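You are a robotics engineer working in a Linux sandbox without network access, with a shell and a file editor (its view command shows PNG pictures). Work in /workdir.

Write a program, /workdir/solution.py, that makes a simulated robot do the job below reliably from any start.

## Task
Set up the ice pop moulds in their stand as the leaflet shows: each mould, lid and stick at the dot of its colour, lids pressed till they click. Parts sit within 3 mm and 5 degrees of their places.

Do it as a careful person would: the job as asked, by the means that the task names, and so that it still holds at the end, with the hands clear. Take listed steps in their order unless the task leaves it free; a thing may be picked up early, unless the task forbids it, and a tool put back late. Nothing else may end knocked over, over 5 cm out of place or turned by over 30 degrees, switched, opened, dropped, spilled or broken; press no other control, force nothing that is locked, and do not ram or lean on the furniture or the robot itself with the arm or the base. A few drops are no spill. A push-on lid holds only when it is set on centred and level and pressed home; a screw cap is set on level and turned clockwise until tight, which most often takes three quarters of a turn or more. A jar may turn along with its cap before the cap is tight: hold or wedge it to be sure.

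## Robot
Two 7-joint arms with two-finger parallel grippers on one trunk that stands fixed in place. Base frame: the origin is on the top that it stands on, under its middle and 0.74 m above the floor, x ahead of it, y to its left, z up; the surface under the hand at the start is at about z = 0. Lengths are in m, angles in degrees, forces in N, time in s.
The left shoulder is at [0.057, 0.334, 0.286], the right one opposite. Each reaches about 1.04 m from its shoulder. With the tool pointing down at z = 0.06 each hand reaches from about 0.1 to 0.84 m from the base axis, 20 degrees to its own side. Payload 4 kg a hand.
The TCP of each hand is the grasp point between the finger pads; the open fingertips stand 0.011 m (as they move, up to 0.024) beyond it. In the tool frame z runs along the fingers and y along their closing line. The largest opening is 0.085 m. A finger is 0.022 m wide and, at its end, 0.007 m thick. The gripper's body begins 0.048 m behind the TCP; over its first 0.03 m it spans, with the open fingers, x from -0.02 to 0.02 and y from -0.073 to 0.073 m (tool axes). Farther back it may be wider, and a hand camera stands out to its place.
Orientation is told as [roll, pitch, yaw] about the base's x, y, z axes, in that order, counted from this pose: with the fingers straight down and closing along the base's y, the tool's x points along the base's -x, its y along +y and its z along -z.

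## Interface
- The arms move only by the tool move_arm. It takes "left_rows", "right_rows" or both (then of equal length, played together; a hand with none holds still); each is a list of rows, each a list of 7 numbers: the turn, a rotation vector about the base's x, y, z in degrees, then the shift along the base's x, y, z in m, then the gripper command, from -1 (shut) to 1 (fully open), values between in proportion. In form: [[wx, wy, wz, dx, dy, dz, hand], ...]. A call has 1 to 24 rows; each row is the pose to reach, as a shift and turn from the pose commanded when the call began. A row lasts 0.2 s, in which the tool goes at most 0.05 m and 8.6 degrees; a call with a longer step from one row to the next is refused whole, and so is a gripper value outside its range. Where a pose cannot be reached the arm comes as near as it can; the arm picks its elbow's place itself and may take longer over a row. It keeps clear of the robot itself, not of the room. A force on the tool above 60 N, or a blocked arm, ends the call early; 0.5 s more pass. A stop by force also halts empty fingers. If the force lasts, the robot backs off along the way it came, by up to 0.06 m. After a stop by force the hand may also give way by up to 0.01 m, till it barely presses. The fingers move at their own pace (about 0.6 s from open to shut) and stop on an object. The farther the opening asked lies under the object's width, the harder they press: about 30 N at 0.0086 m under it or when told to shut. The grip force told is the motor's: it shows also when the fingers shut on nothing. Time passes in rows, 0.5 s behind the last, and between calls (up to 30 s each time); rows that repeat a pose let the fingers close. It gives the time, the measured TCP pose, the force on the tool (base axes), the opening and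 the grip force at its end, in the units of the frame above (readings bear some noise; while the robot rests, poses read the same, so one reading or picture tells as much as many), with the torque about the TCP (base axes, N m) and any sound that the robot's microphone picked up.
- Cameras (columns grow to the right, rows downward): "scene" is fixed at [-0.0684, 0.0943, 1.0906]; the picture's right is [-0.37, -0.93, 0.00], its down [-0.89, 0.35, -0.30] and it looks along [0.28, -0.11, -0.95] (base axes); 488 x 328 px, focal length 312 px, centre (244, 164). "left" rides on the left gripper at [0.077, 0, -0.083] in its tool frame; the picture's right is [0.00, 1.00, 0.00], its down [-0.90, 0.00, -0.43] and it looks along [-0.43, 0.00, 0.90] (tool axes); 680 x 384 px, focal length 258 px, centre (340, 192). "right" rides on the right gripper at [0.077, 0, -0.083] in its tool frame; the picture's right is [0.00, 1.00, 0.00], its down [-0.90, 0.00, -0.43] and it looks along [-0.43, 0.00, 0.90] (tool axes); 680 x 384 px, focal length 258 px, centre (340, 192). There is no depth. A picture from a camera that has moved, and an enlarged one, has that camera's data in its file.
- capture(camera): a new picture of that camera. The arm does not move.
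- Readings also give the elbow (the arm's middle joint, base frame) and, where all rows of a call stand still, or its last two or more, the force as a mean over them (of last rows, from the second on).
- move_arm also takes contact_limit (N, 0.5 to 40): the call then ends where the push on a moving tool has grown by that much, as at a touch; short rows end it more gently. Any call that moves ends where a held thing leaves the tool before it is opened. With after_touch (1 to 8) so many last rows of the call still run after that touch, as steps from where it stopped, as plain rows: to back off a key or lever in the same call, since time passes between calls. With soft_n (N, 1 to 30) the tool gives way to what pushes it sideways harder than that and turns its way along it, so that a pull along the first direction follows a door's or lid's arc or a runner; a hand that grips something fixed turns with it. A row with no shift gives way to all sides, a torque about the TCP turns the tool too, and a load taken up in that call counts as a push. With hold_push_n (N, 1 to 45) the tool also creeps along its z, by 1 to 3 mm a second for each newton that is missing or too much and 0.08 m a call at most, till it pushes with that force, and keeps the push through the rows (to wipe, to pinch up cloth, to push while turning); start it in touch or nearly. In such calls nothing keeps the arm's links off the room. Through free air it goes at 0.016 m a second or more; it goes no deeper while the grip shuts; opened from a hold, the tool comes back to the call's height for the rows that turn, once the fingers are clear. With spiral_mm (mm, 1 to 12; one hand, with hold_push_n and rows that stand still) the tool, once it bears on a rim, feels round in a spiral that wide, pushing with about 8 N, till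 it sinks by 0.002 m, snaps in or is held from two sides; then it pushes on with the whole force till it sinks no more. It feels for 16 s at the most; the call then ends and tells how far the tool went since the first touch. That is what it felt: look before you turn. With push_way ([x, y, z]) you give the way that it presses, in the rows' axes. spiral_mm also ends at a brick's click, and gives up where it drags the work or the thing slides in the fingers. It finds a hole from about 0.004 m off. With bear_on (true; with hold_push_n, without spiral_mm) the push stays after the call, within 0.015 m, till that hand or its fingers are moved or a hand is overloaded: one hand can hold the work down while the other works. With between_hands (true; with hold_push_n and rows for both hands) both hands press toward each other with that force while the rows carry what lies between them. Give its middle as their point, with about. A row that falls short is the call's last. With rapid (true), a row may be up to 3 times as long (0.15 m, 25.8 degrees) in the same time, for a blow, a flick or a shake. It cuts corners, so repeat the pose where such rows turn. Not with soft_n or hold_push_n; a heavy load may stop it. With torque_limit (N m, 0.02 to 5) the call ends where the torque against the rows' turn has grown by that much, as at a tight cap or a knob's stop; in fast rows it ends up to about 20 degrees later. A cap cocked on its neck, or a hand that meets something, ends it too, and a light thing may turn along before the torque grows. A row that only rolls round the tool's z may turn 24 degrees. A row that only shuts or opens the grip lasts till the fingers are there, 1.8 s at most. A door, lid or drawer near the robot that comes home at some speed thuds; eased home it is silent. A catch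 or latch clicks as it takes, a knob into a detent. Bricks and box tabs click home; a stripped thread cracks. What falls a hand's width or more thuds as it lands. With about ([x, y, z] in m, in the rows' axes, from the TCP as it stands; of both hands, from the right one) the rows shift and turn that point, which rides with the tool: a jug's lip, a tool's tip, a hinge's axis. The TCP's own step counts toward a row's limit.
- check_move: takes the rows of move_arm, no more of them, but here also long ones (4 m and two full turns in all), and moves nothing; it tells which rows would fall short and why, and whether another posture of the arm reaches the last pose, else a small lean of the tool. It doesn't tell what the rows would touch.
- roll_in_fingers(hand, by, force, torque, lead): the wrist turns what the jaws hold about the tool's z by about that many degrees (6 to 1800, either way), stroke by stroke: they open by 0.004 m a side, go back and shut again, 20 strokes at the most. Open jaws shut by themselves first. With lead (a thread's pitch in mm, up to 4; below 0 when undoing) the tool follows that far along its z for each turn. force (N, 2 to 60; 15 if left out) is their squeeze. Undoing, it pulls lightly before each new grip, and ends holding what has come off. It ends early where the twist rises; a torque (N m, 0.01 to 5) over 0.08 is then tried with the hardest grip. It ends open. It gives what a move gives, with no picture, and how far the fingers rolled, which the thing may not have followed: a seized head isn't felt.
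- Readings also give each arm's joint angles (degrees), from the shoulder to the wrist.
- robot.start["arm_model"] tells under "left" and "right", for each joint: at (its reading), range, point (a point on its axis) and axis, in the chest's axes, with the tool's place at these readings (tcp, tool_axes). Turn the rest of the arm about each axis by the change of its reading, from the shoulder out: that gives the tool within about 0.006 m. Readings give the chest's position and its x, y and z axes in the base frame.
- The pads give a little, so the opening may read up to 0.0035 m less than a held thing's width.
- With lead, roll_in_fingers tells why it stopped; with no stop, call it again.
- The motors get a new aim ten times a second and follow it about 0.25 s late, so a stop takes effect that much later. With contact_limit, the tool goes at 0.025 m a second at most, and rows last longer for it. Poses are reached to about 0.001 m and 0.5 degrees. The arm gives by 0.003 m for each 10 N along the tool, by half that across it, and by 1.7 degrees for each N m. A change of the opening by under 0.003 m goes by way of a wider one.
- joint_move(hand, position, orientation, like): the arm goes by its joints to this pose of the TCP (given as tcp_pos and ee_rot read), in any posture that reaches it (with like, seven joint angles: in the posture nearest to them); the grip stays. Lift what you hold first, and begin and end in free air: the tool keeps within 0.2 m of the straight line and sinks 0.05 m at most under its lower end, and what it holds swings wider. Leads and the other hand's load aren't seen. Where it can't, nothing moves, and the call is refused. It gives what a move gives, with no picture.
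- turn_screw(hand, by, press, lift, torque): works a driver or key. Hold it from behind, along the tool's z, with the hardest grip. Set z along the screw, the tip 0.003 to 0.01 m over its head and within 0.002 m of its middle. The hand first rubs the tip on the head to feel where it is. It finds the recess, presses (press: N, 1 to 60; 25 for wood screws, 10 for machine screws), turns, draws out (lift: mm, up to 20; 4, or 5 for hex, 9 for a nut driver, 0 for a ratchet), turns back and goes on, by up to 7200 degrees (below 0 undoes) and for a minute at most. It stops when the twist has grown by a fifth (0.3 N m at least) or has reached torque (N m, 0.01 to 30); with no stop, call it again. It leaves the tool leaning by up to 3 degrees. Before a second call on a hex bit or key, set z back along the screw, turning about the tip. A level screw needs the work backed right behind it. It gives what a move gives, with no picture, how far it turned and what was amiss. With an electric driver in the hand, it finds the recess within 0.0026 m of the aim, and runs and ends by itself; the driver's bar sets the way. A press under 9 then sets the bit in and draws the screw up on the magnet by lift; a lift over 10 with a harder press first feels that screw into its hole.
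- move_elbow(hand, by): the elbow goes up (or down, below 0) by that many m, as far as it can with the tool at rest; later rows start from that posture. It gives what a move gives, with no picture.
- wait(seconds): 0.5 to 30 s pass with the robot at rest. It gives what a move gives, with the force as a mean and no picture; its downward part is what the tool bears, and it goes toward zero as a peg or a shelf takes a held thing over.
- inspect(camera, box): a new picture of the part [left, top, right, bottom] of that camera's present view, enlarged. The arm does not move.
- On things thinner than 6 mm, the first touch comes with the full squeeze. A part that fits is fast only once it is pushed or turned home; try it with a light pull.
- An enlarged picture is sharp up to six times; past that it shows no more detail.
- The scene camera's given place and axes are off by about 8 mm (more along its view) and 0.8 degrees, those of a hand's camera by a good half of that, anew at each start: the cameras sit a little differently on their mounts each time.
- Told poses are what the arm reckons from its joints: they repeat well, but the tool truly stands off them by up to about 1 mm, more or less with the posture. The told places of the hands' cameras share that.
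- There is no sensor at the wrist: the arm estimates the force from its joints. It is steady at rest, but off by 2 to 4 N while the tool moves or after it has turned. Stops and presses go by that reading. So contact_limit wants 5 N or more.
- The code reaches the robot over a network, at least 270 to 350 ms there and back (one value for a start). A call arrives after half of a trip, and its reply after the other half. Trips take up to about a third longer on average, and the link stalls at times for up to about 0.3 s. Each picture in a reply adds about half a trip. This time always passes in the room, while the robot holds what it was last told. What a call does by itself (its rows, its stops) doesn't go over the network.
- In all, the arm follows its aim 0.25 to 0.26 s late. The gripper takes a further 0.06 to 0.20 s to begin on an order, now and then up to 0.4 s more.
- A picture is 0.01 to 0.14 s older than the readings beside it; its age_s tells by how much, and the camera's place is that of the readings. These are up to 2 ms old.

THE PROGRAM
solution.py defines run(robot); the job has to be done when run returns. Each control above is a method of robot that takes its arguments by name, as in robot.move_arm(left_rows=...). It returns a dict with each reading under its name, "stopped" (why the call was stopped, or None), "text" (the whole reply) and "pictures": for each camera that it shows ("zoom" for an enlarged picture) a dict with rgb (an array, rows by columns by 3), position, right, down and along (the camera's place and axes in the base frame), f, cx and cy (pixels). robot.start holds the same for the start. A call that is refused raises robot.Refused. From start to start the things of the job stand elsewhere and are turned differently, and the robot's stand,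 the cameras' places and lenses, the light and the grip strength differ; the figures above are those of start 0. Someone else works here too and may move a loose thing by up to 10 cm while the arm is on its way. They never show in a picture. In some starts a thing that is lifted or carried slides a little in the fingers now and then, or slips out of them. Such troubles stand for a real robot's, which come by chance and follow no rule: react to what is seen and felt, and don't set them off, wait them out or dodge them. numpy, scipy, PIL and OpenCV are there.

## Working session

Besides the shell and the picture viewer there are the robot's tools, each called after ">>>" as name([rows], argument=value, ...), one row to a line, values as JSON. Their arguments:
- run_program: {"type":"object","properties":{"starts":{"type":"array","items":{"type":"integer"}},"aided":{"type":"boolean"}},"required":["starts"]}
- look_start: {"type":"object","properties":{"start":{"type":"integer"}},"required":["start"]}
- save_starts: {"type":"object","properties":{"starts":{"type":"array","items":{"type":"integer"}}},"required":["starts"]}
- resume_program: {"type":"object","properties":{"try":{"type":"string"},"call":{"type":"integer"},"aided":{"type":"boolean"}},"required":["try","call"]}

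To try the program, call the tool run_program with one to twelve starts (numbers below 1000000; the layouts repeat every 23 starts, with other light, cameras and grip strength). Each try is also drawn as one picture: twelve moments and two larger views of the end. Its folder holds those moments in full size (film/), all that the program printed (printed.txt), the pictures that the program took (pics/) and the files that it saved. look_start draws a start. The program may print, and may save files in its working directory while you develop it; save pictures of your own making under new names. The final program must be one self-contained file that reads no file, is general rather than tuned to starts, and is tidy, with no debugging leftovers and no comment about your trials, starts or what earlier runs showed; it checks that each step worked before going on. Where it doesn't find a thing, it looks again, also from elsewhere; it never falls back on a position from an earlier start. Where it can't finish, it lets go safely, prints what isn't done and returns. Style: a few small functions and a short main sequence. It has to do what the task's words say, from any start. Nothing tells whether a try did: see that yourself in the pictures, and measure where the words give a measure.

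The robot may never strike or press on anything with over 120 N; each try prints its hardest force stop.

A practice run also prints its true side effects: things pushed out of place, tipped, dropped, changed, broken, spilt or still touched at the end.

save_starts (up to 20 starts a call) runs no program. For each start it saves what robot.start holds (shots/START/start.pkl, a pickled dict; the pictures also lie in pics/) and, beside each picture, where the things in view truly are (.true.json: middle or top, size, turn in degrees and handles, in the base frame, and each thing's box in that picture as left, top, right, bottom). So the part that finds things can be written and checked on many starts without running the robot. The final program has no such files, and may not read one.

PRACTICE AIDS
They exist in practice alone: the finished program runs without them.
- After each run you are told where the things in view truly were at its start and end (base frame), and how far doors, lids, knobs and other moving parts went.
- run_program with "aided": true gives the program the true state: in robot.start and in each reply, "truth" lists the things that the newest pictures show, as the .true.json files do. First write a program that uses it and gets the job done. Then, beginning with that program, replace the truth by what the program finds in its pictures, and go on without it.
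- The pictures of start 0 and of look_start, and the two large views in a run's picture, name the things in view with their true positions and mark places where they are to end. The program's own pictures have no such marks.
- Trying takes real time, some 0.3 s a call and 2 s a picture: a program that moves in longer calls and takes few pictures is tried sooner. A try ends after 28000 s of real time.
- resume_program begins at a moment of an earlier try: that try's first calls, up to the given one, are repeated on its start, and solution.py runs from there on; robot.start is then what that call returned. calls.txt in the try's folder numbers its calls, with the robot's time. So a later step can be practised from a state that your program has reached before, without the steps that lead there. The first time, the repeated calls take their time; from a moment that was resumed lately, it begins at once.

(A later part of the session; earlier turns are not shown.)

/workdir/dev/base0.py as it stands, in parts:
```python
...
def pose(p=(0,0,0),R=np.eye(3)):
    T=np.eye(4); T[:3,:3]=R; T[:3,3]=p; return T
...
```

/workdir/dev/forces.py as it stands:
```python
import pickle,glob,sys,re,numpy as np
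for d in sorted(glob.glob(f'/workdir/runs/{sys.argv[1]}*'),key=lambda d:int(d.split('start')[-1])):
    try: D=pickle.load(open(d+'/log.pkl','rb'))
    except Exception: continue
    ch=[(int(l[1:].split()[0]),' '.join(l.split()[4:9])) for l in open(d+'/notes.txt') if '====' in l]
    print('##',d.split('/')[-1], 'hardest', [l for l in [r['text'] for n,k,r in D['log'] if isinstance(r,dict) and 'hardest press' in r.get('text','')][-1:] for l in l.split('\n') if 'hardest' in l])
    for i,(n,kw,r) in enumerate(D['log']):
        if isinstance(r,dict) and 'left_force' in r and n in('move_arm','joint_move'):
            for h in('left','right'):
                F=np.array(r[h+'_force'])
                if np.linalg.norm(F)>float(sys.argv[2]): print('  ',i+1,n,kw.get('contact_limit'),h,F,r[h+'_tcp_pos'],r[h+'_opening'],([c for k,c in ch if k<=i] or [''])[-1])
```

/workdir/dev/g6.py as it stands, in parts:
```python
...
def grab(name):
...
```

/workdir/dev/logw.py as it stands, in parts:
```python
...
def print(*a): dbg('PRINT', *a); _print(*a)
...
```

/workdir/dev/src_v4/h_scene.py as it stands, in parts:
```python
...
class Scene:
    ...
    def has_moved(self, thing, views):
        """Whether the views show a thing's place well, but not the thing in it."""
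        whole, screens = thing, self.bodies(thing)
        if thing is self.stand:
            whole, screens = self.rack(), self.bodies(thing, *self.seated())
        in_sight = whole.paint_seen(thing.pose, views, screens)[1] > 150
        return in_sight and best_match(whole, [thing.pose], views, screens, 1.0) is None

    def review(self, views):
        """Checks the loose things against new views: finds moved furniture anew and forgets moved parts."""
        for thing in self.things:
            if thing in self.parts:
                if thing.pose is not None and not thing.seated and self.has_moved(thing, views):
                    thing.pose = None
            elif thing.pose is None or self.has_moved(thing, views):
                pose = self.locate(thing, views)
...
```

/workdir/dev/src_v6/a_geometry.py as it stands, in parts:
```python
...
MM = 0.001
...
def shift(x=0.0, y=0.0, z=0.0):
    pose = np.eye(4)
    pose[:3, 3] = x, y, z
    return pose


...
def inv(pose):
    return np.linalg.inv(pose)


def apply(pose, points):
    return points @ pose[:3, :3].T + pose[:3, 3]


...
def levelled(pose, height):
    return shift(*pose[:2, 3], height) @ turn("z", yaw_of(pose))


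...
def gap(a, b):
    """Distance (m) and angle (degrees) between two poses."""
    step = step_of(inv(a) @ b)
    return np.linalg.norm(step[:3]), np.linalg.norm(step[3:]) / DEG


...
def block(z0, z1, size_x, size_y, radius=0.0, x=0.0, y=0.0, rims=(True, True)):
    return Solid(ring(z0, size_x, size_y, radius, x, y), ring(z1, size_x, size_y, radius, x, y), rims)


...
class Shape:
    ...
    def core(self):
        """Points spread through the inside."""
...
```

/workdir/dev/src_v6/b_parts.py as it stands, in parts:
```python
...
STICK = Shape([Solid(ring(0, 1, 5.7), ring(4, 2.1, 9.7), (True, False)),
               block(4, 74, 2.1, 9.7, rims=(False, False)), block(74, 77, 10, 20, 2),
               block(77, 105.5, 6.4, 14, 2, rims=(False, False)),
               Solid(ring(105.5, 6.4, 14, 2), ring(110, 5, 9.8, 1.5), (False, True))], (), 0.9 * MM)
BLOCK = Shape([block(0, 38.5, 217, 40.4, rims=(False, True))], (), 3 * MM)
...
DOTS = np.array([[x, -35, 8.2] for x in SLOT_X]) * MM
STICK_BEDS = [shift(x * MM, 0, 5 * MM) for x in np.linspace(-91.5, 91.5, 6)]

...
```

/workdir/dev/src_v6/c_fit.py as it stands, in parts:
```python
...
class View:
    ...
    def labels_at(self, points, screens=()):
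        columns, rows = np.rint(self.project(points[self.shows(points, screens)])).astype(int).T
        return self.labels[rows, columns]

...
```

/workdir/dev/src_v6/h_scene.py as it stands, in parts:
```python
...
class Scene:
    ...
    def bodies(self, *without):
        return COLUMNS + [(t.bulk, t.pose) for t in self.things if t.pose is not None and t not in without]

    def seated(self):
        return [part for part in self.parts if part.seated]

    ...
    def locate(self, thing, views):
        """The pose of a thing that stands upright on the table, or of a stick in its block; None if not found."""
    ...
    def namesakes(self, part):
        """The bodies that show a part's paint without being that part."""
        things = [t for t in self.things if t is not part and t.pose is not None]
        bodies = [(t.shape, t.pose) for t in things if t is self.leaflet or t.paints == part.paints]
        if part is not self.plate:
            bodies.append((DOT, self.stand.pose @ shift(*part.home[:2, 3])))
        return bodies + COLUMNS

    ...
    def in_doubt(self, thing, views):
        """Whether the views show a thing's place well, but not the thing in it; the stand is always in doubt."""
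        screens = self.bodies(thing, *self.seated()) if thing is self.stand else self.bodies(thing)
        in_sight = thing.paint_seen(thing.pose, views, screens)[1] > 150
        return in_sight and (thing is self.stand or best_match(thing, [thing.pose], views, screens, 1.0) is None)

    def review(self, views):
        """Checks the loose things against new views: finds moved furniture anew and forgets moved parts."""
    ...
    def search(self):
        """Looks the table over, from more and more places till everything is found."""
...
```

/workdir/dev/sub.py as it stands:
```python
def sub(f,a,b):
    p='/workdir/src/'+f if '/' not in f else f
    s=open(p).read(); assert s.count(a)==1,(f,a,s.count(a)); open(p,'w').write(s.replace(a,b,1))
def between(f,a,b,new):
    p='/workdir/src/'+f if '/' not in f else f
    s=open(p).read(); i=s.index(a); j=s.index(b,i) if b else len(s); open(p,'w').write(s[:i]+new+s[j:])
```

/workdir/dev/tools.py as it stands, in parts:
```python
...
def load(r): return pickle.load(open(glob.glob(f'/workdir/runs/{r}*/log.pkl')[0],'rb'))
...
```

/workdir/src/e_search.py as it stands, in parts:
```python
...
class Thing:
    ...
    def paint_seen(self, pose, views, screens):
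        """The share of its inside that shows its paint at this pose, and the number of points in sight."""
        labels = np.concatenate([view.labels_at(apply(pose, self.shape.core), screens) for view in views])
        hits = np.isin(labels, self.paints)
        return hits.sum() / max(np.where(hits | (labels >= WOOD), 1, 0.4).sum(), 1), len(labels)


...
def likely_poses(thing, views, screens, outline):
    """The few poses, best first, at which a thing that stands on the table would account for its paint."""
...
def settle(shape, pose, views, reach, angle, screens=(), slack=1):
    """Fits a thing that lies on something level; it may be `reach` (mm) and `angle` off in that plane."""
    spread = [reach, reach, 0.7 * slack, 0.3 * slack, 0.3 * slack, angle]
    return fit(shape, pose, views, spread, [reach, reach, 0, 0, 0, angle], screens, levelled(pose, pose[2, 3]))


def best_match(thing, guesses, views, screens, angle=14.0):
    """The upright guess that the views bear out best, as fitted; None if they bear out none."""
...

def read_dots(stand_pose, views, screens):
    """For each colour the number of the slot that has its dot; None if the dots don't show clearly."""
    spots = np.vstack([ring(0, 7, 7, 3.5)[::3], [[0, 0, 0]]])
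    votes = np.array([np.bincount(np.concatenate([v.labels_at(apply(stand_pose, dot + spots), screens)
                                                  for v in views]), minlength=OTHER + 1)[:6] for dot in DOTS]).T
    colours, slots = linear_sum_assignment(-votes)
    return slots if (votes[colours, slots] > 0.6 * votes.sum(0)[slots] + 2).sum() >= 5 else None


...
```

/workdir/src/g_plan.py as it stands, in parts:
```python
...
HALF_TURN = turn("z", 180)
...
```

View /workdir/dev/a.png

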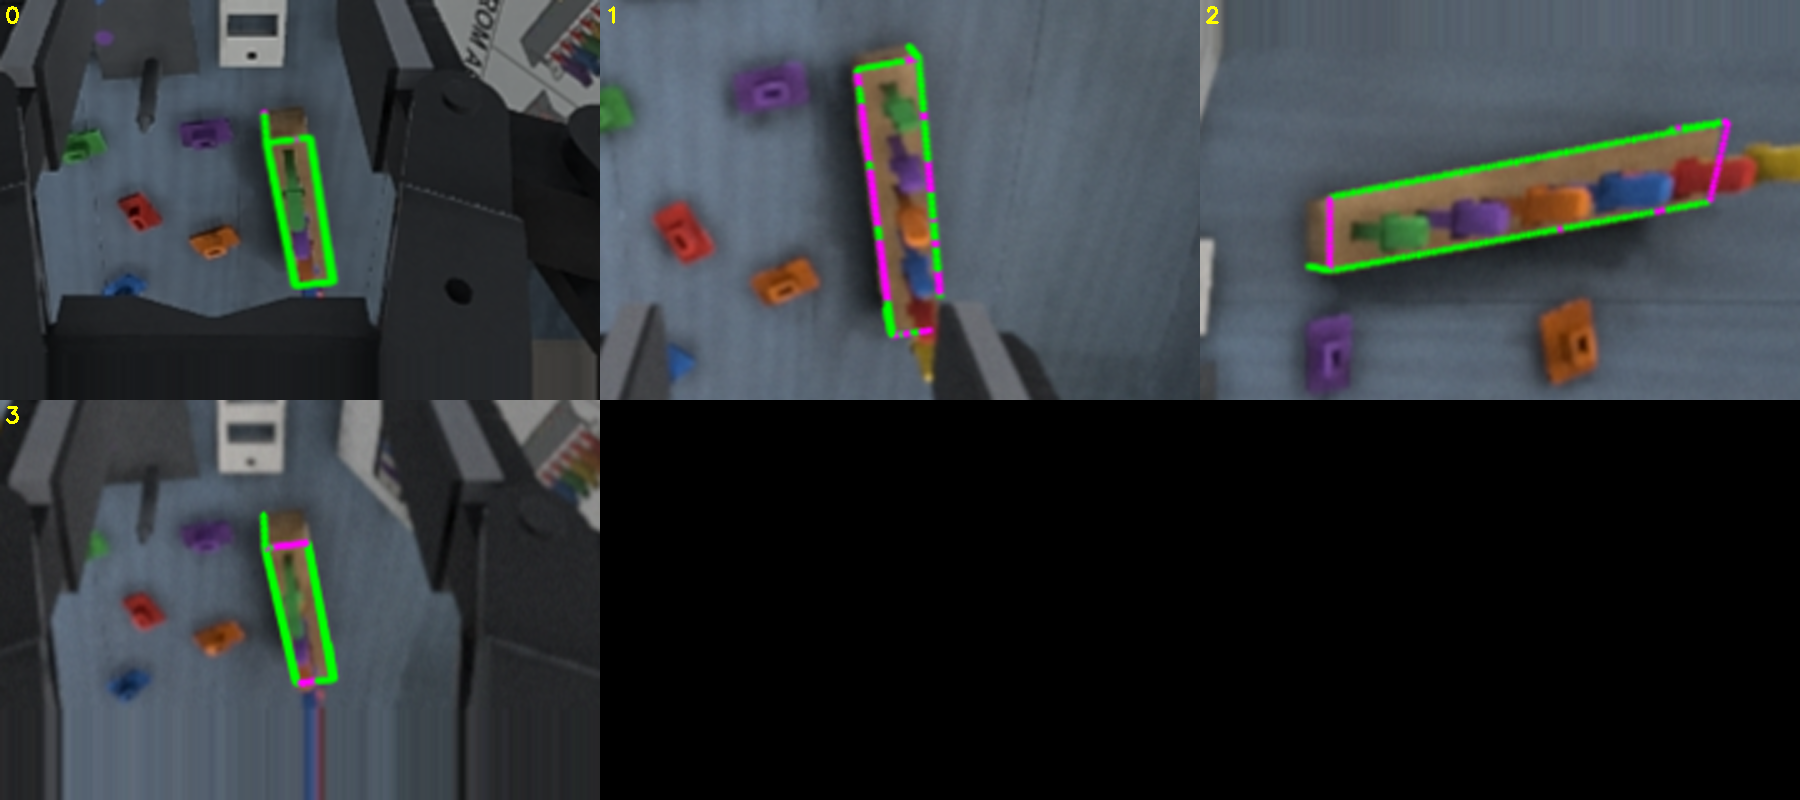

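```bash
cd /workdir/dev; cp -r ../src src_v7; python3 - <<'E'
from sub import *
between('h_scene.py','    def locate(self, thing, views):','    def namesakes(','''    def locate(self, thing, views):
        """The pose of a thing that stands upright on the table, or of a stick in its block; None if not found."""
        screens = self.bodies(thing)
        if thing.shape is STICK:
            beds = [] if self.block.pose is None else [self.block.pose @ bed for bed in STICK_BEDS]
            return best_match(thing, beds, views, screens, 0.5)
        last = [] if thing.pose is None else [levelled(thing.pose, 0)]
        if thing is not self.stand:
            slides = (0, 0.016, -0.016) if thing.shape.radius > 0.1 else (0,)
            guesses = [guess @ shift(x) for guess in likely_poses(thing, views, screens, self.outline) for x in slides]
            return best_match(thing, last + guesses, views, screens)
        rack, screens = self.rack(), self.bodies(thing, *self.seated())
        guesses = [guess @ twist for guess in likely_poses(rack, views, screens, self.outline)
                   for twist in (np.eye(4), HALF_TURN)]
        guesses = [guess for guess in guesses if not last or gap(guess, thing.pose)[1] < 90]
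        return best_match(rack, last + guesses, views, screens)

''')
between('h_scene.py','    def in_doubt(self, thing, views):','    def review(','''    def in_doubt(self, thing, views):
        """Whether the views show a thing's place well, but not the thing in it; a holder is always in doubt."""
        screens = self.bodies(thing, *self.seated()) if thing is self.stand else self.bodies(thing)
        if thing.paint_seen(thing.pose, views, screens)[1] <= 150:
            return False
        return thing in (self.stand, self.block) or best_match(thing, [thing.pose], views, screens, 1.0) is None

''')
E
cat > g7.py <<'E'
from g6 import *
import re,time
for name in sys.argv[1:]:
    try: sc,views=grab(name)
    except KeyError: print(name,'no'); continue
    t=time.time(); p=sc.locate(sc.block,views); dt=time.time()-t
    notes=open(glob.glob(f'/workdir/runs/{name}')[0]+'/notes.txt').read()
    old=lambda n: np.array(eval(re.search(rf'locate {n} (\[.*?\])',notes).group(1)))[:2]
    st=np.array([eval(m)[:2] for m in re.findall(r'locate \w+ stick (\[.*?\])',notes)[:6]])
    screens=sc.bodies(sc.block)
    fs=[settle(BLOCK,p@shift(d*MM),views,9.4,5.8,screens) for d in (0,-32,-20,20,32)]
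    ms=[(round(gap(f[0],p)[0]*1000),round(f[1]*sc.block.paint_seen(f[0],views,screens)[0],2)) for f in fs]
    print(name,'block',(p[:2,3]*1000-old('block')).round(1),'vs sticks',(p[:2,3]*1000-st.mean(0)).round(1),'leaflet',(sc.leaflet.pose[:2,3]*1000-old('leaflet')).round(1),'plate',(sc.plate.pose[:2,3]*1000-old('plate')).round(1),[(a,float(b)) for a,b in ms],flush=True)
E
export OMP_NUM_THREADS=1 OPENBLAS_NUM_THREADS=1
(timeout 560 python3 g7.py $(ls ../runs | grep 027_) > g7a.out 2>&1 &); timeout 560 python3 g7.py $(ls ../runs | grep 025_) > g7b.out 2>&1; sleep 5; cat g7a.out g7b.out
```

```text
027_start245 block [0. 0.] vs sticks [-1.3  0.4] leaflet [-0. -0.] plate [-0. -0.] [(1, 0.6), (26, 0.3), (31, 0.29), (14, 0.32), (22, 0.35)]
027_start246 block [-0.  0.] vs sticks [0.2 0.6] leaflet [ 0. -0.] plate [0. 0.] [(0, 0.5), (33, 0.46), (16, 0.49), (13, 0.44), (31, 0.4)]
027_start247 block [-0.  0.] vs sticks [0.2 1. ] leaflet [0. 0.] plate [0. 0.] [(1, 0.67), (39, 0.45), (20, 0.49), (19, 0.46), (30, 0.41)]
027_start248 block [ 0. -0.] vs sticks [0.  0.9] leaflet [0.  0.2] plate [0.  0.1] [(1, 0.55), (40, 0.42), (11, 0.48), (13, 0.45), (22, 0.42)]
027_start249 block [-0. -0.] vs sticks [-0.1  1. ] leaflet [0.1 0.1] plate [-0.  0.] [(2, 0.61), (23, 0.46), (15, 0.49), (18, 0.43), (33, 0.38)]
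027_start250 block [ 0. -0.] vs sticks [0.1 1.2] leaflet [-0. -0.] plate [-0.  0.] [(1, 0.55), (34, 0.46), (30, 0.44), (14, 0.4), (31, 0.33)]
027_start251 block [  3.4 -19.5] vs sticks [  5.2 -33.3] leaflet [-0.  0.] plate [0.1 0.1] [(1, 0.45), (21, 0.27), (14, 0.31), (26, 0.32), (26, 0.33)]
027_start252 block [-0.  0.] vs sticks [0.1 0.6] leaflet [ 0. -0.] plate [0. 0.] [(1, 0.66), (23, 0.62), (23, 0.62), (13, 0.57), (31, 0.43)]
027_start253 block [-0. -0.] vs sticks [0.  0.6] leaflet [-0. -0.] plate [ 0. -0.] [(0, 0.58), (23, 0.39), (14, 0.47), (27, 0.47), (38, 0.46)]
027_start254 block [-0.   0.1] vs sticks [-0.1  1. ] leaflet [-0.  0.] plate [-0. -0.] [(0, 0.59), (30, 0.41), (14, 0.52), (28, 0.46), (39, 0.44)]
027_start255 block [-0.  0.] vs sticks [0.3 0.6] leaflet [ 0.  -0.1] plate [-0. -0.] [(1, 0.76), (42, 0.52), (18, 0.59), (15, 0.56), (25, 0.52)]
027_start256 block [0. 0.] vs sticks [0.1 0.3] leaflet [ 0. -0.] plate [0. 0.] [(2, 0.53), (23, 0.39), (13, 0.4), (19, 0.49), (34, 0.4)]
025_start106 block [0. 0.] vs sticks [0.2 0. ] leaflet [0. 0.] plate [ 0. -0.] [(0, 0.55), (35, 0.47), (15, 0.52), (13, 0.48), (25, 0.43)]
025_start226 block [-0. -0.] vs sticks [0.1 1.1] leaflet [0. 0.] plate [0. 0.] [(0, 0.66), (33, 0.45), (14, 0.53), (17, 0.54), (29, 0.47)]
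025_start231 block [ 0. -0.] vs sticks [0.2 0.6] leaflet [ 0. -0.] plate [-0.  0.] [(2, 0.59), (28, 0.43), (16, 0.5), (9, 0.5), (39, 0.41)]
025_start236 block [0. 0.] vs sticks [-0.1  0.4] leaflet [ 0. -0.] plate [0. 0.] [(1, 0.46), (40, 0.44), (11, 0.47), (14, 0.41), (26, 0.36)]
025_start237 block [-0. -0.] vs sticks [-0.3  0.7] leaflet [ 0. -0.] plate [0. 0.] [(0, 0.52), (30, 0.36), (13, 0.43), (10, 0.42), (24, 0.42)]
025_start238 block [ 0. -0.] vs sticks [ 0.2 -0.1] leaflet [0. 0.] plate [-0.  0.] [(0, 0.51), (39, 0.41), (11, 0.49), (13, 0.46), (18, 0.45)]
025_start239 block [0. 0.] vs sticks [0.1 0.1] leaflet [-0.1 -0.1] plate [-0.  0.] [(1, 0.56), (40, 0.38), (12, 0.48), (13, 0.46), (25, 0.37)]
025_start240 block [-0.  0.] vs sticks [0.  0.6] leaflet [ 0. -0.] plate [-0.  0.] [(1, 0.63), (34, 0.42), (15, 0.46), (13, 0.48), (28, 0.46)]
025_start241 block [0. 0.] vs sticks [-0.   0.7] leaflet [-1.7 -1.8] plate [ 0. -0.] [(2, 0.5), (22, 0.35), (14, 0.39), (17, 0.47), (32, 0.43)]
025_start242 block [ 0. -0.] vs sticks [0.2 0.4] leaflet [-0.  0.] plate [-0. -0.] [(2, 0.69), (26, 0.39), (11, 0.54), (14, 0.46), (25, 0.46)]
025_start243 block [ 0. -0.] vs sticks [-0.2  1. ] leaflet [0.  0.1] plate [ 0. -0.] [(1, 0.52), (23, 0.44), (14, 0.47), (32, 0.46), (32, 0.46)]
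025_start244 block [-0.  0.] vs sticks [-0.2  0.8] leaflet [-0.  0.] plate [0. 0.] [(0, 0.55), (34, 0.47), (33, 0.47), (14, 0.47), (25, 0.44)]
```

```bash
cd /workdir/dev; diff -r src_v7 ../src | head -50; python3 - <<'E'
from sub import *
sub('a_geometry.py','STICK_BEDS = [shift(x * MM, 0, 5 * MM) for x in np.linspace(-91.5, 91.5, 6)]','''STICK_PITCH = 36.6 * MM
STICK_BEDS = [shift((i - 2.5) * STICK_PITCH, 0, 5 * MM) for i in range(6)]''')
sub('e_search.py','def read_dots(','''def under_sticks(pose, views, screens):
    """The block's pose, slid along its length if its holes then lie clearly better under the sticks' paints."""
    slides, upper = np.arange(-12, 13), STICK.core[STICK.core[:, 2] > 0.04]
    shares = []
    for k in range(slides[0], 60 + slides[-1] + 1):
        points = apply(pose @ STICK_BEDS[0] @ shift(k * STICK_PITCH / 12), upper)
        labels = np.concatenate([view.labels_at(points, screens) for view in views])
        shares.append(np.bincount(labels, minlength=6)[:6] / max(len(labels), 100))
    fills = np.array([np.max(shares[k:k + 61:12], axis=0).sum() for k in range(len(slides))])
    best = np.argmax(fills - 0.2 * (slides != 0) - 0.02 * np.abs(slides))
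    return pose @ shift(slides[best] * STICK_PITCH / 12)


def read_dots(''')
between('h_scene.py','        if thing is not self.stand:\n            slides','    def namesakes(','''        if thing is self.stand:
            rack, screens = self.rack(), self.bodies(thing, *self.seated())
            guesses = [guess @ twist for guess in likely_poses(rack, views, screens, self.outline)
                       for twist in (np.eye(4), HALF_TURN)]
            guesses = [guess for guess in guesses if not last or gap(guess, thing.pose)[1] < 90]
            return best_match(rack, last + guesses, views, screens)
        pose = best_match(thing, last + likely_poses(thing, views, screens, self.outline), views, screens)
        if thing is self.block and pose is not None:
            return under_sticks(pose, views, self.bodies(thing, *self.stages[-1]))
        return pose

''')
E
cat > g7.py <<'E'
from g6 import *
import re,time
for name in sys.argv[1:]:
    try: sc,views=grab(name)
    except KeyError: print(name,'no'); continue
    t=time.time(); p=sc.locate(sc.block,views); dt=time.time()-t
    notes=open(glob.glob(f'/workdir/runs/{name}')[0]+'/notes.txt').read()
    old=lambda n: np.array(eval(re.search(rf'locate {n} (\[.*?\])',notes).group(1)))[:2]
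    screens=sc.bodies(sc.block)
    back=[round((inv(p)@under_sticks(p@shift(d*MM),views,screens))[0,3]*1000) for d in (-36,-27,-18,-9,-5,5,9,18,27,36)]
    print(name,(p[:2,3]*1000-old('block')).round(1),back,f'{dt:.1f}s',flush=True)
E
export OMP_NUM_THREADS=1 OPENBLAS_NUM_THREADS=1
(timeout 560 python3 g7.py $(ls ../runs | grep 027_) > g7a.out 2>&1 &); timeout 560 python3 g7.py $(ls ../runs | grep 025_) > g7b.out 2>&1; sleep 8; cat g7a.out g7b.out
```

```text
diff -r src_v7/h_scene.py ../src/h_scene.py
110a111
>         last = [] if thing.pose is None else [levelled(thing.pose, 0)]
112c113,115
<             return best_match(thing, likely_poses(thing, views, screens, self.outline), views, screens)
---
>             slides = (0, 0.016, -0.016) if thing.shape.radius > 0.1 else (0,)
>             guesses = [guess @ shift(x) for guess in likely_poses(thing, views, screens, self.outline) for x in slides]
>             return best_match(thing, last + guesses, views, screens)
116,118c119,120
<         if thing.pose is not None:
<             guesses = [levelled(thing.pose, 0), *(guess for guess in guesses if gap(guess, thing.pose)[1] < 90)]
<         return best_match(rack, guesses, views, screens)
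---
>         guesses = [guess for guess in guesses if not last or gap(guess, thing.pose)[1] < 90]
>         return best_match(rack, last + guesses, views, screens)
142c144
<         """Whether the views show a thing's place well, but not the thing in it; the stand is always in doubt."""
---
>         """Whether the views show a thing's place well, but not the thing in it; a holder is always in doubt."""
144,145c146,148
<         in_sight = thing.paint_seen(thing.pose, views, screens)[1] > 150
<         return in_sight and (thing is self.stand or best_match(thing, [thing.pose], views, screens, 1.0) is None)
---
>         if thing.paint_seen(thing.pose, views, screens)[1] <= 150:
>             return False
>         return thing in (self.stand, self.block) or best_match(thing, [thing.pose], views, screens, 1.0) is None
Traceback (most recent call last):
  File "/workdir/dev/g7.py", line 10, in <module>
    back=[round((inv(p)@under_sticks(p@shift(d*MM),views,screens))[0,3]*1000) for d in (-36,-27,-18,-9,-5,5,9,18,27,36)]
                        ^^^^^^^^^^^^
NameError: name 'under_sticks' is not defined
Traceback (most recent call last):
  File "/workdir/dev/g7.py", line 10, in <module>
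    back=[round((inv(p)@under_sticks(p@shift(d*MM),views,screens))[0,3]*1000) for d in (-36,-27,-18,-9,-5,5,9,18,27,36)]
                        ^^^^^^^^^^^^
NameError: name 'under_sticks' is not defined
Traceback (most recent call last):
  File "<stdin>", line 2, in <module>
  File "/workdir/dev/sub.py", line 3, in sub
    s=open(p).read(); assert s.count(a)==1,(f,a,s.count(a)); open(p,'w').write(s.replace(a,b,1))
                             ^^^^^^^^^^^^^
AssertionError: ('a_geometry.py', 'STICK_BEDS = [shift(x * MM, 0, 5 * MM) for x in np.linspace(-91.5, 91.5, 6)]', 0)
```

```bash
cd /workdir/dev; grep -n STICK_BEDS ../src/*.py | cut -c1-80; python3 - <<'E'
from sub import *
sub('b_parts.py','STICK_BEDS = [shift(x * MM, 0, 5 * MM) for x in np.linspace(-91.5, 91.5, 6)]','''STICK_PITCH = 36.6 * MM
STICK_BEDS = [shift((i - 2.5) * STICK_PITCH, 0, 5 * MM) for i in range(6)]''')
sub('e_search.py','def read_dots(','''def under_sticks(pose, views, screens):
    """The block's pose, slid along its length if its holes then lie clearly better under the sticks' paints."""
    step, upper, shares = STICK_PITCH / 12, STICK.core[STICK.core[:, 2] > 0.04], []
    for x in step * np.arange(-42, 43):
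        points = apply(pose @ shift(x, 0, 5 * MM), upper)
        labels = np.concatenate([view.labels_at(points, screens) for view in views])
        shares.append(np.bincount(labels, minlength=6)[:6] / max(len(labels), 100))
    slides = np.arange(-12, 13)
    fills = np.array([np.max(shares[first::12][:6], axis=0).sum() for first in range(len(slides))])
    return pose @ shift(step * slides[np.argmax(fills - 0.2 * (slides != 0) - 0.02 * np.abs(slides))])


def read_dots(''')
between('h_scene.py','        if thing is not self.stand:\n            slides','    def namesakes(','''        if thing is self.stand:
            rack, screens = self.rack(), self.bodies(thing, *self.seated())
            guesses = [guess @ twist for guess in likely_poses(rack, views, screens, self.outline)
                       for twist in (np.eye(4), HALF_TURN)]
            guesses = [guess for guess in guesses if not last or gap(guess, thing.pose)[1] < 90]
            return best_match(rack, last + guesses, views, screens)
        pose = best_match(thing, last + likely_poses(thing, views, screens, self.outline), views, screens)
        if thing is self.block and pose is not None:
            return under_sticks(pose, views, self.bodies(thing, *self.stages[-1]))
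        return pose

''')
E
export OMP_NUM_THREADS=1 OPENBLAS_NUM_THREADS=1
(timeout 560 python3 g7.py $(ls ../runs | grep 027_) > g7a.out 2>&1 &); timeout 560 python3 g7.py $(ls ../runs | grep 025_) > g7b.out 2>&1; sleep 8; cat g7a.out g7b.out
```

```text
../src/b_parts.py:34:STICK_BEDS = [shift(x * MM, 0, 5 * MM) for x in np.linspace
../src/h_scene.py:109:            beds = [] if self.block.pose is None else [sel
027_start245 [0. 0.] [1, 0, 0, 0, 1, 2, 3, 3, 3, 2] 1.9s
027_start246 [-0.  0.] [1, 4, 3, 3, 1, 5, 3, 3, 3, 2] 1.3s
027_start247 [-0.  0.] [1, 0, 0, 0, 1, 2, 0, 0, 0, -1] 1.2s
027_start248 [ 0. -0.] [1, 3, 3, 3, 1, 5, 3, 3, 3, 2] 1.4s
027_start249 [-0. -0.] [1, 0, 0, 0, 1, 2, 3, 3, 3, 2] 1.2s
027_start250 [ 0. -0.] [1, 3, 3, 3, 1, 5, 3, 3, 3, 2] 1.6s
027_start251 [  3.6 -21. ] [-2, -3, -3, -3, -5, -1, 0, 0, 0, 36] 1.2s
027_start252 [-0.  0.] [1, 0, 0, 3, 1, 2, 3, 3, 3, 2] 1.4s
027_start253 [-0. -0.] [-5, -3, -3, -3, -5, -4, -3, -3, -4, 36] 1.2s
027_start254 [-0.  0.] [-2, -3, -3, -3, -2, -1, 0, 0, 0, -1] 1.5s
027_start255 [-0.  0.] [1, 0, 0, 0, 1, 2, 0, 0, 0, 2] 1.5s
027_start256 [0. 0.] [-2, -3, -3, -3, -2, -1, -3, 0, 0, -1] 1.3s
025_start106 [0. 0.] [1, 0, 0, 0, 1, 2, 3, 3, 3, 2] 1.4s
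025_start226 [-0. -0.] [-2, -3, -3, -3, -2, -1, 0, 0, 0, -1] 1.2s
025_start231 [ 0. -0.] [-2, 0, 0, 0, -2, -1, 0, 0, 0, -1] 1.6s
025_start236 [0. 0.] [-2, -3, -3, -3, -5, -4, -3, -3, -3, 36] 1.4s
025_start237 [-0. -0.] [-5, -6, -3, -3, -5, -4, -3, -3, -3, -1] 1.0s
025_start238 [ 0. -0.] [1, 4, 3, 3, 1, 5, 3, 3, 3, 2] 1.1s
025_start239 [0. 0.] [-36, 4, 3, 3, 1, 5, 3, 3, 3, 2] 1.4s
025_start240 [-0.  0.] [1, 0, 0, 0, 1, -1, 0, 0, 0, -1] 1.8s
025_start241 [0. 0.] [-2, -3, -3, -3, -5, -1, -3, -3, -4, -1] 1.1s
025_start242 [ 0. -0.] [1, 0, 0, 0, 1, 2, 0, 0, 3, 2] 1.1s
025_start243 [ 0. -0.] [-2, -3, -3, -3, -2, -1, 0, 0, 0, -1] 1.6s
025_start244 [-0.  0.] [1, 0, 0, 0, 1, 2, 0, 0, 3, 2] 1.4s
```

```bash
cd /workdir/dev; python3 forces.py 027 12.5 | grep -vE ", 0\.[3-7][0-9]*\] 0" | grep -v "hardest \[\]" | head; python3 nv.py 027_start249 0 600 "choose ==== yellow mould|PRINT|examine yellow|LIMIT.*0\.0[0-9]*\] F" | cut -c1-210 | head -14; python3 - <<'E'
import pickle,glob
for f in sorted(glob.glob('/workdir/runs/027_*/log.pkl')):
    log=pickle.load(open(f,'rb'))['log']; n=[]
    for i,(a,b) in enumerate(zip(log,log[1:])):
        if a[0]==b[0]=='move_arm':
            rows=a[1].get('left_rows') or a[1].get('right_rows')
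            if len(rows)==1 and rows[0][6]==-1 and 'contact_limit' not in a[1] and 'contact_limit' in b[1]: n.append(i)
    if n: print(f,n)
E
cd /workdir; dev/build.sh; wc -l solution.py; awk 'length>120' solution.py | wc -l; python3 - <<'E'
import ast,re,collections
s=open('/workdir/solution.py').read(); t=ast.parse(s)
names=[n.name for n in ast.walk(t) if isinstance(n,(ast.FunctionDef,ast.ClassDef))]
for n in t.body:
    if isinstance(n,ast.Assign): names+=[x.id for tg in n.targets for x in ast.walk(tg) if isinstance(x,ast.Name)]
    if isinstance(n,(ast.Import,ast.ImportFrom)): names+=[a.asname or a.name for a in n.names]
print('unused',[n for n in names if len(re.findall(rf'\b{n}\b',s))<2])
print(re.findall(r'open\(|pickle|truth|debug|dbg|TODO',s))
print('longest',sorted(((n.end_lineno-n.lineno+1,n.name) for n in ast.walk(t) if isinstance(n,ast.FunctionDef)))[-4:])
E
grep -n "#" solution.py | grep -v -- "-----" | head; cat src/d_kin.py | head -70
```

```text
[69 t161]     left 8.0 row 2 (left hand): LIMIT [] [0.2186, 0.1709, 0.0966] F [2.3, -0.8, -0.1] w 0.058
[113 t229] choose ==== yellow mould left w50 o64 lean12 cost1.5 at [413.2, 559.0, 0.0] r[0.0, 0.0, 11.3]
[123 t249] PRINT yellow mould: it is not between the fingers
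[150 t308] examine yellow mould guess [440.0, 255.0, -17.0] r[0.0, 0.0, 0.0] -> [423.1, 306.6, 9.7] r[-11.6, -86.1, 123.7]
[150 t308] choose ==== yellow mould right w0 o0 lean86 cost21.6 at [423.1, 306.6, 9.7] r[-11.6, -86.1, 123.7] RELAY [383.1, 306.6, 9.7] r[-11.6, -86.1, 123.7]
[158 t338] PRINT yellow mould: the fingers don't come to bear on it
[173 t376] choose ==== yellow mould left w0 o0 lean86 cost22.1 at [422.8, 306.0, 9.5] r[-11.1, -86.1, 123.2] RELAY [377.8, 384.0, 9.5] r[-11.1, -86.1, 123.2]
[181 t403]     left 8.0 row 3 (left hand): LIMIT [] [0.4453, 0.2524, 0.0501] F [0.0, 0.8, 2.8] w 0.0
[198 t431] examine yellow mould guess [377.8, 384.0, 9.5] r[-11.1, -86.1, 123.2] -> [379.0, 382.5, 9.8] r[-8.1, -86.2, 120.0]
[198 t431] choose ==== yellow mould right w50 o64 lean50 cost6.6 at [379.0, 382.5, 9.8] r[-8.1, -86.2, 120.0] RELAY [259.8, 463.0, 1.0] r[0.0, 0.0, -71.7]
[234 t507] examine yellow mould guess [259.8, 463.0, 1.0] r[0.0, 0.0, -71.7] -> [261.9, 463.4, 0.2] r[-0.1, -0.1, 107.9]
[234 t507] choose ==== yellow mould left w29 o43 lean12 cost3.6 at [261.9, 463.4, 0.2] r[-0.1, -0.1, 107.9]
[591 t1117] PRINT All parts are in place.
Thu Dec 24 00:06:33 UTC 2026
1759 solution.py
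0
unused ['run']
[]
longest [(28, 'line_up'), (28, 'route'), (30, 'install'), (33, 'fit')]


# ---------------------------------------------------------------- the arms' geometry

SIDE = {"left": 1, "right": -1}
UPPER_ARM, FOREARM, HAND = 0.4208, 0.3143, 0.3095
JOINT_LIMITS = np.array([165, 115, 165, 141, 165, 112, 160])


def shoulder(side):
    return np.array([0.06, 0.33 * side, 0.285])


def rot(axis, degrees):
    c, s = np.cos(degrees * DEG), np.sin(degrees * DEG)
    return np.array([[c, 0, s], [0, 1, 0], [-s, 0, c]] if axis == "y" else [[c, -s, 0], [s, c, 0], [0, 0, 1]])


def forward(side, joints):
    """The tool's pose, and the places of shoulder, elbow and wrist, at these joint angles."""
    q = joints * [-side, 1, side, 1, side, 1, side]
    upper = rot("z", q[0]) @ rot("y", q[1])
    lower = upper @ rot("z", q[2]) @ rot("y", q[3])
    elbow = shoulder(side) + UPPER_ARM * upper[:, 2]
    wrist = elbow + FOREARM * lower[:, 2]
    tool = np.eye(4)
    tool[:3, :3] = lower @ rot("z", q[4]) @ rot("y", q[5]) @ rot("z", q[6] + 180)
    tool[:3, 3] = wrist + HAND * tool[:3, 2]
    return tool, np.array([shoulder(side), elbow, wrist])


def backward(side, tool, swivel=0.0):
    """Joint angles for a tool pose, the elbow `swivel` degrees off upright; None if out of reach."""
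    line = tool[:3, 3] - HAND * tool[:3, 2] - shoulder(side)
    length = np.linalg.norm(line)
    if not 0.2 < length < UPPER_ARM + FOREARM - 0.012:
        return None
    ahead = line / length
    aside = unit(np.cross(UP, ahead))
    outward = np.cos(swivel * DEG) * np.cross(ahead, aside) + np.sin(swivel * DEG) * aside
    cosine = (UPPER_ARM ** 2 + length ** 2 - FOREARM ** 2) / (2 * UPPER_ARM * length)
    upper = cosine * ahead + np.sqrt(1 - cosine ** 2) * outward
    sense = 1 if upper[:2] @ ahead[:2] >= 0 else -1
    q = [np.arctan2(sense * upper[1], sense * upper[0]) / DEG, sense * np.arccos(upper[2]) / DEG]
    frame = rot("z", q[0]) @ rot("y", q[1])
    for direction in (unit(line - UPPER_ARM * upper), tool[:3, 2]):
        x, y, z = frame.T @ direction
        q += [np.arctan2(y, x) / DEG, np.arccos(np.clip(z, -1, 1)) / DEG]
        frame = frame @ rot("z", q[-2]) @ rot("y", q[-1])
    x, y, _ = frame.T @ tool[:3, 0]
    joints = np.array(q + [np.arctan2(-y, -x) / DEG]) * [-side, 1, side, 1, side, 1, side]
    return joints if (np.abs(joints) <= JOINT_LIMITS).all() else None


def joint_steps(start, end):
    return np.linspace(start, end, 2 + int(np.abs(end - start).max() / 4))[1:]


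def upright_tool(x, y, z, yaw):
    return shift(x, y, z) @ turn("z", yaw) @ DOWN
```

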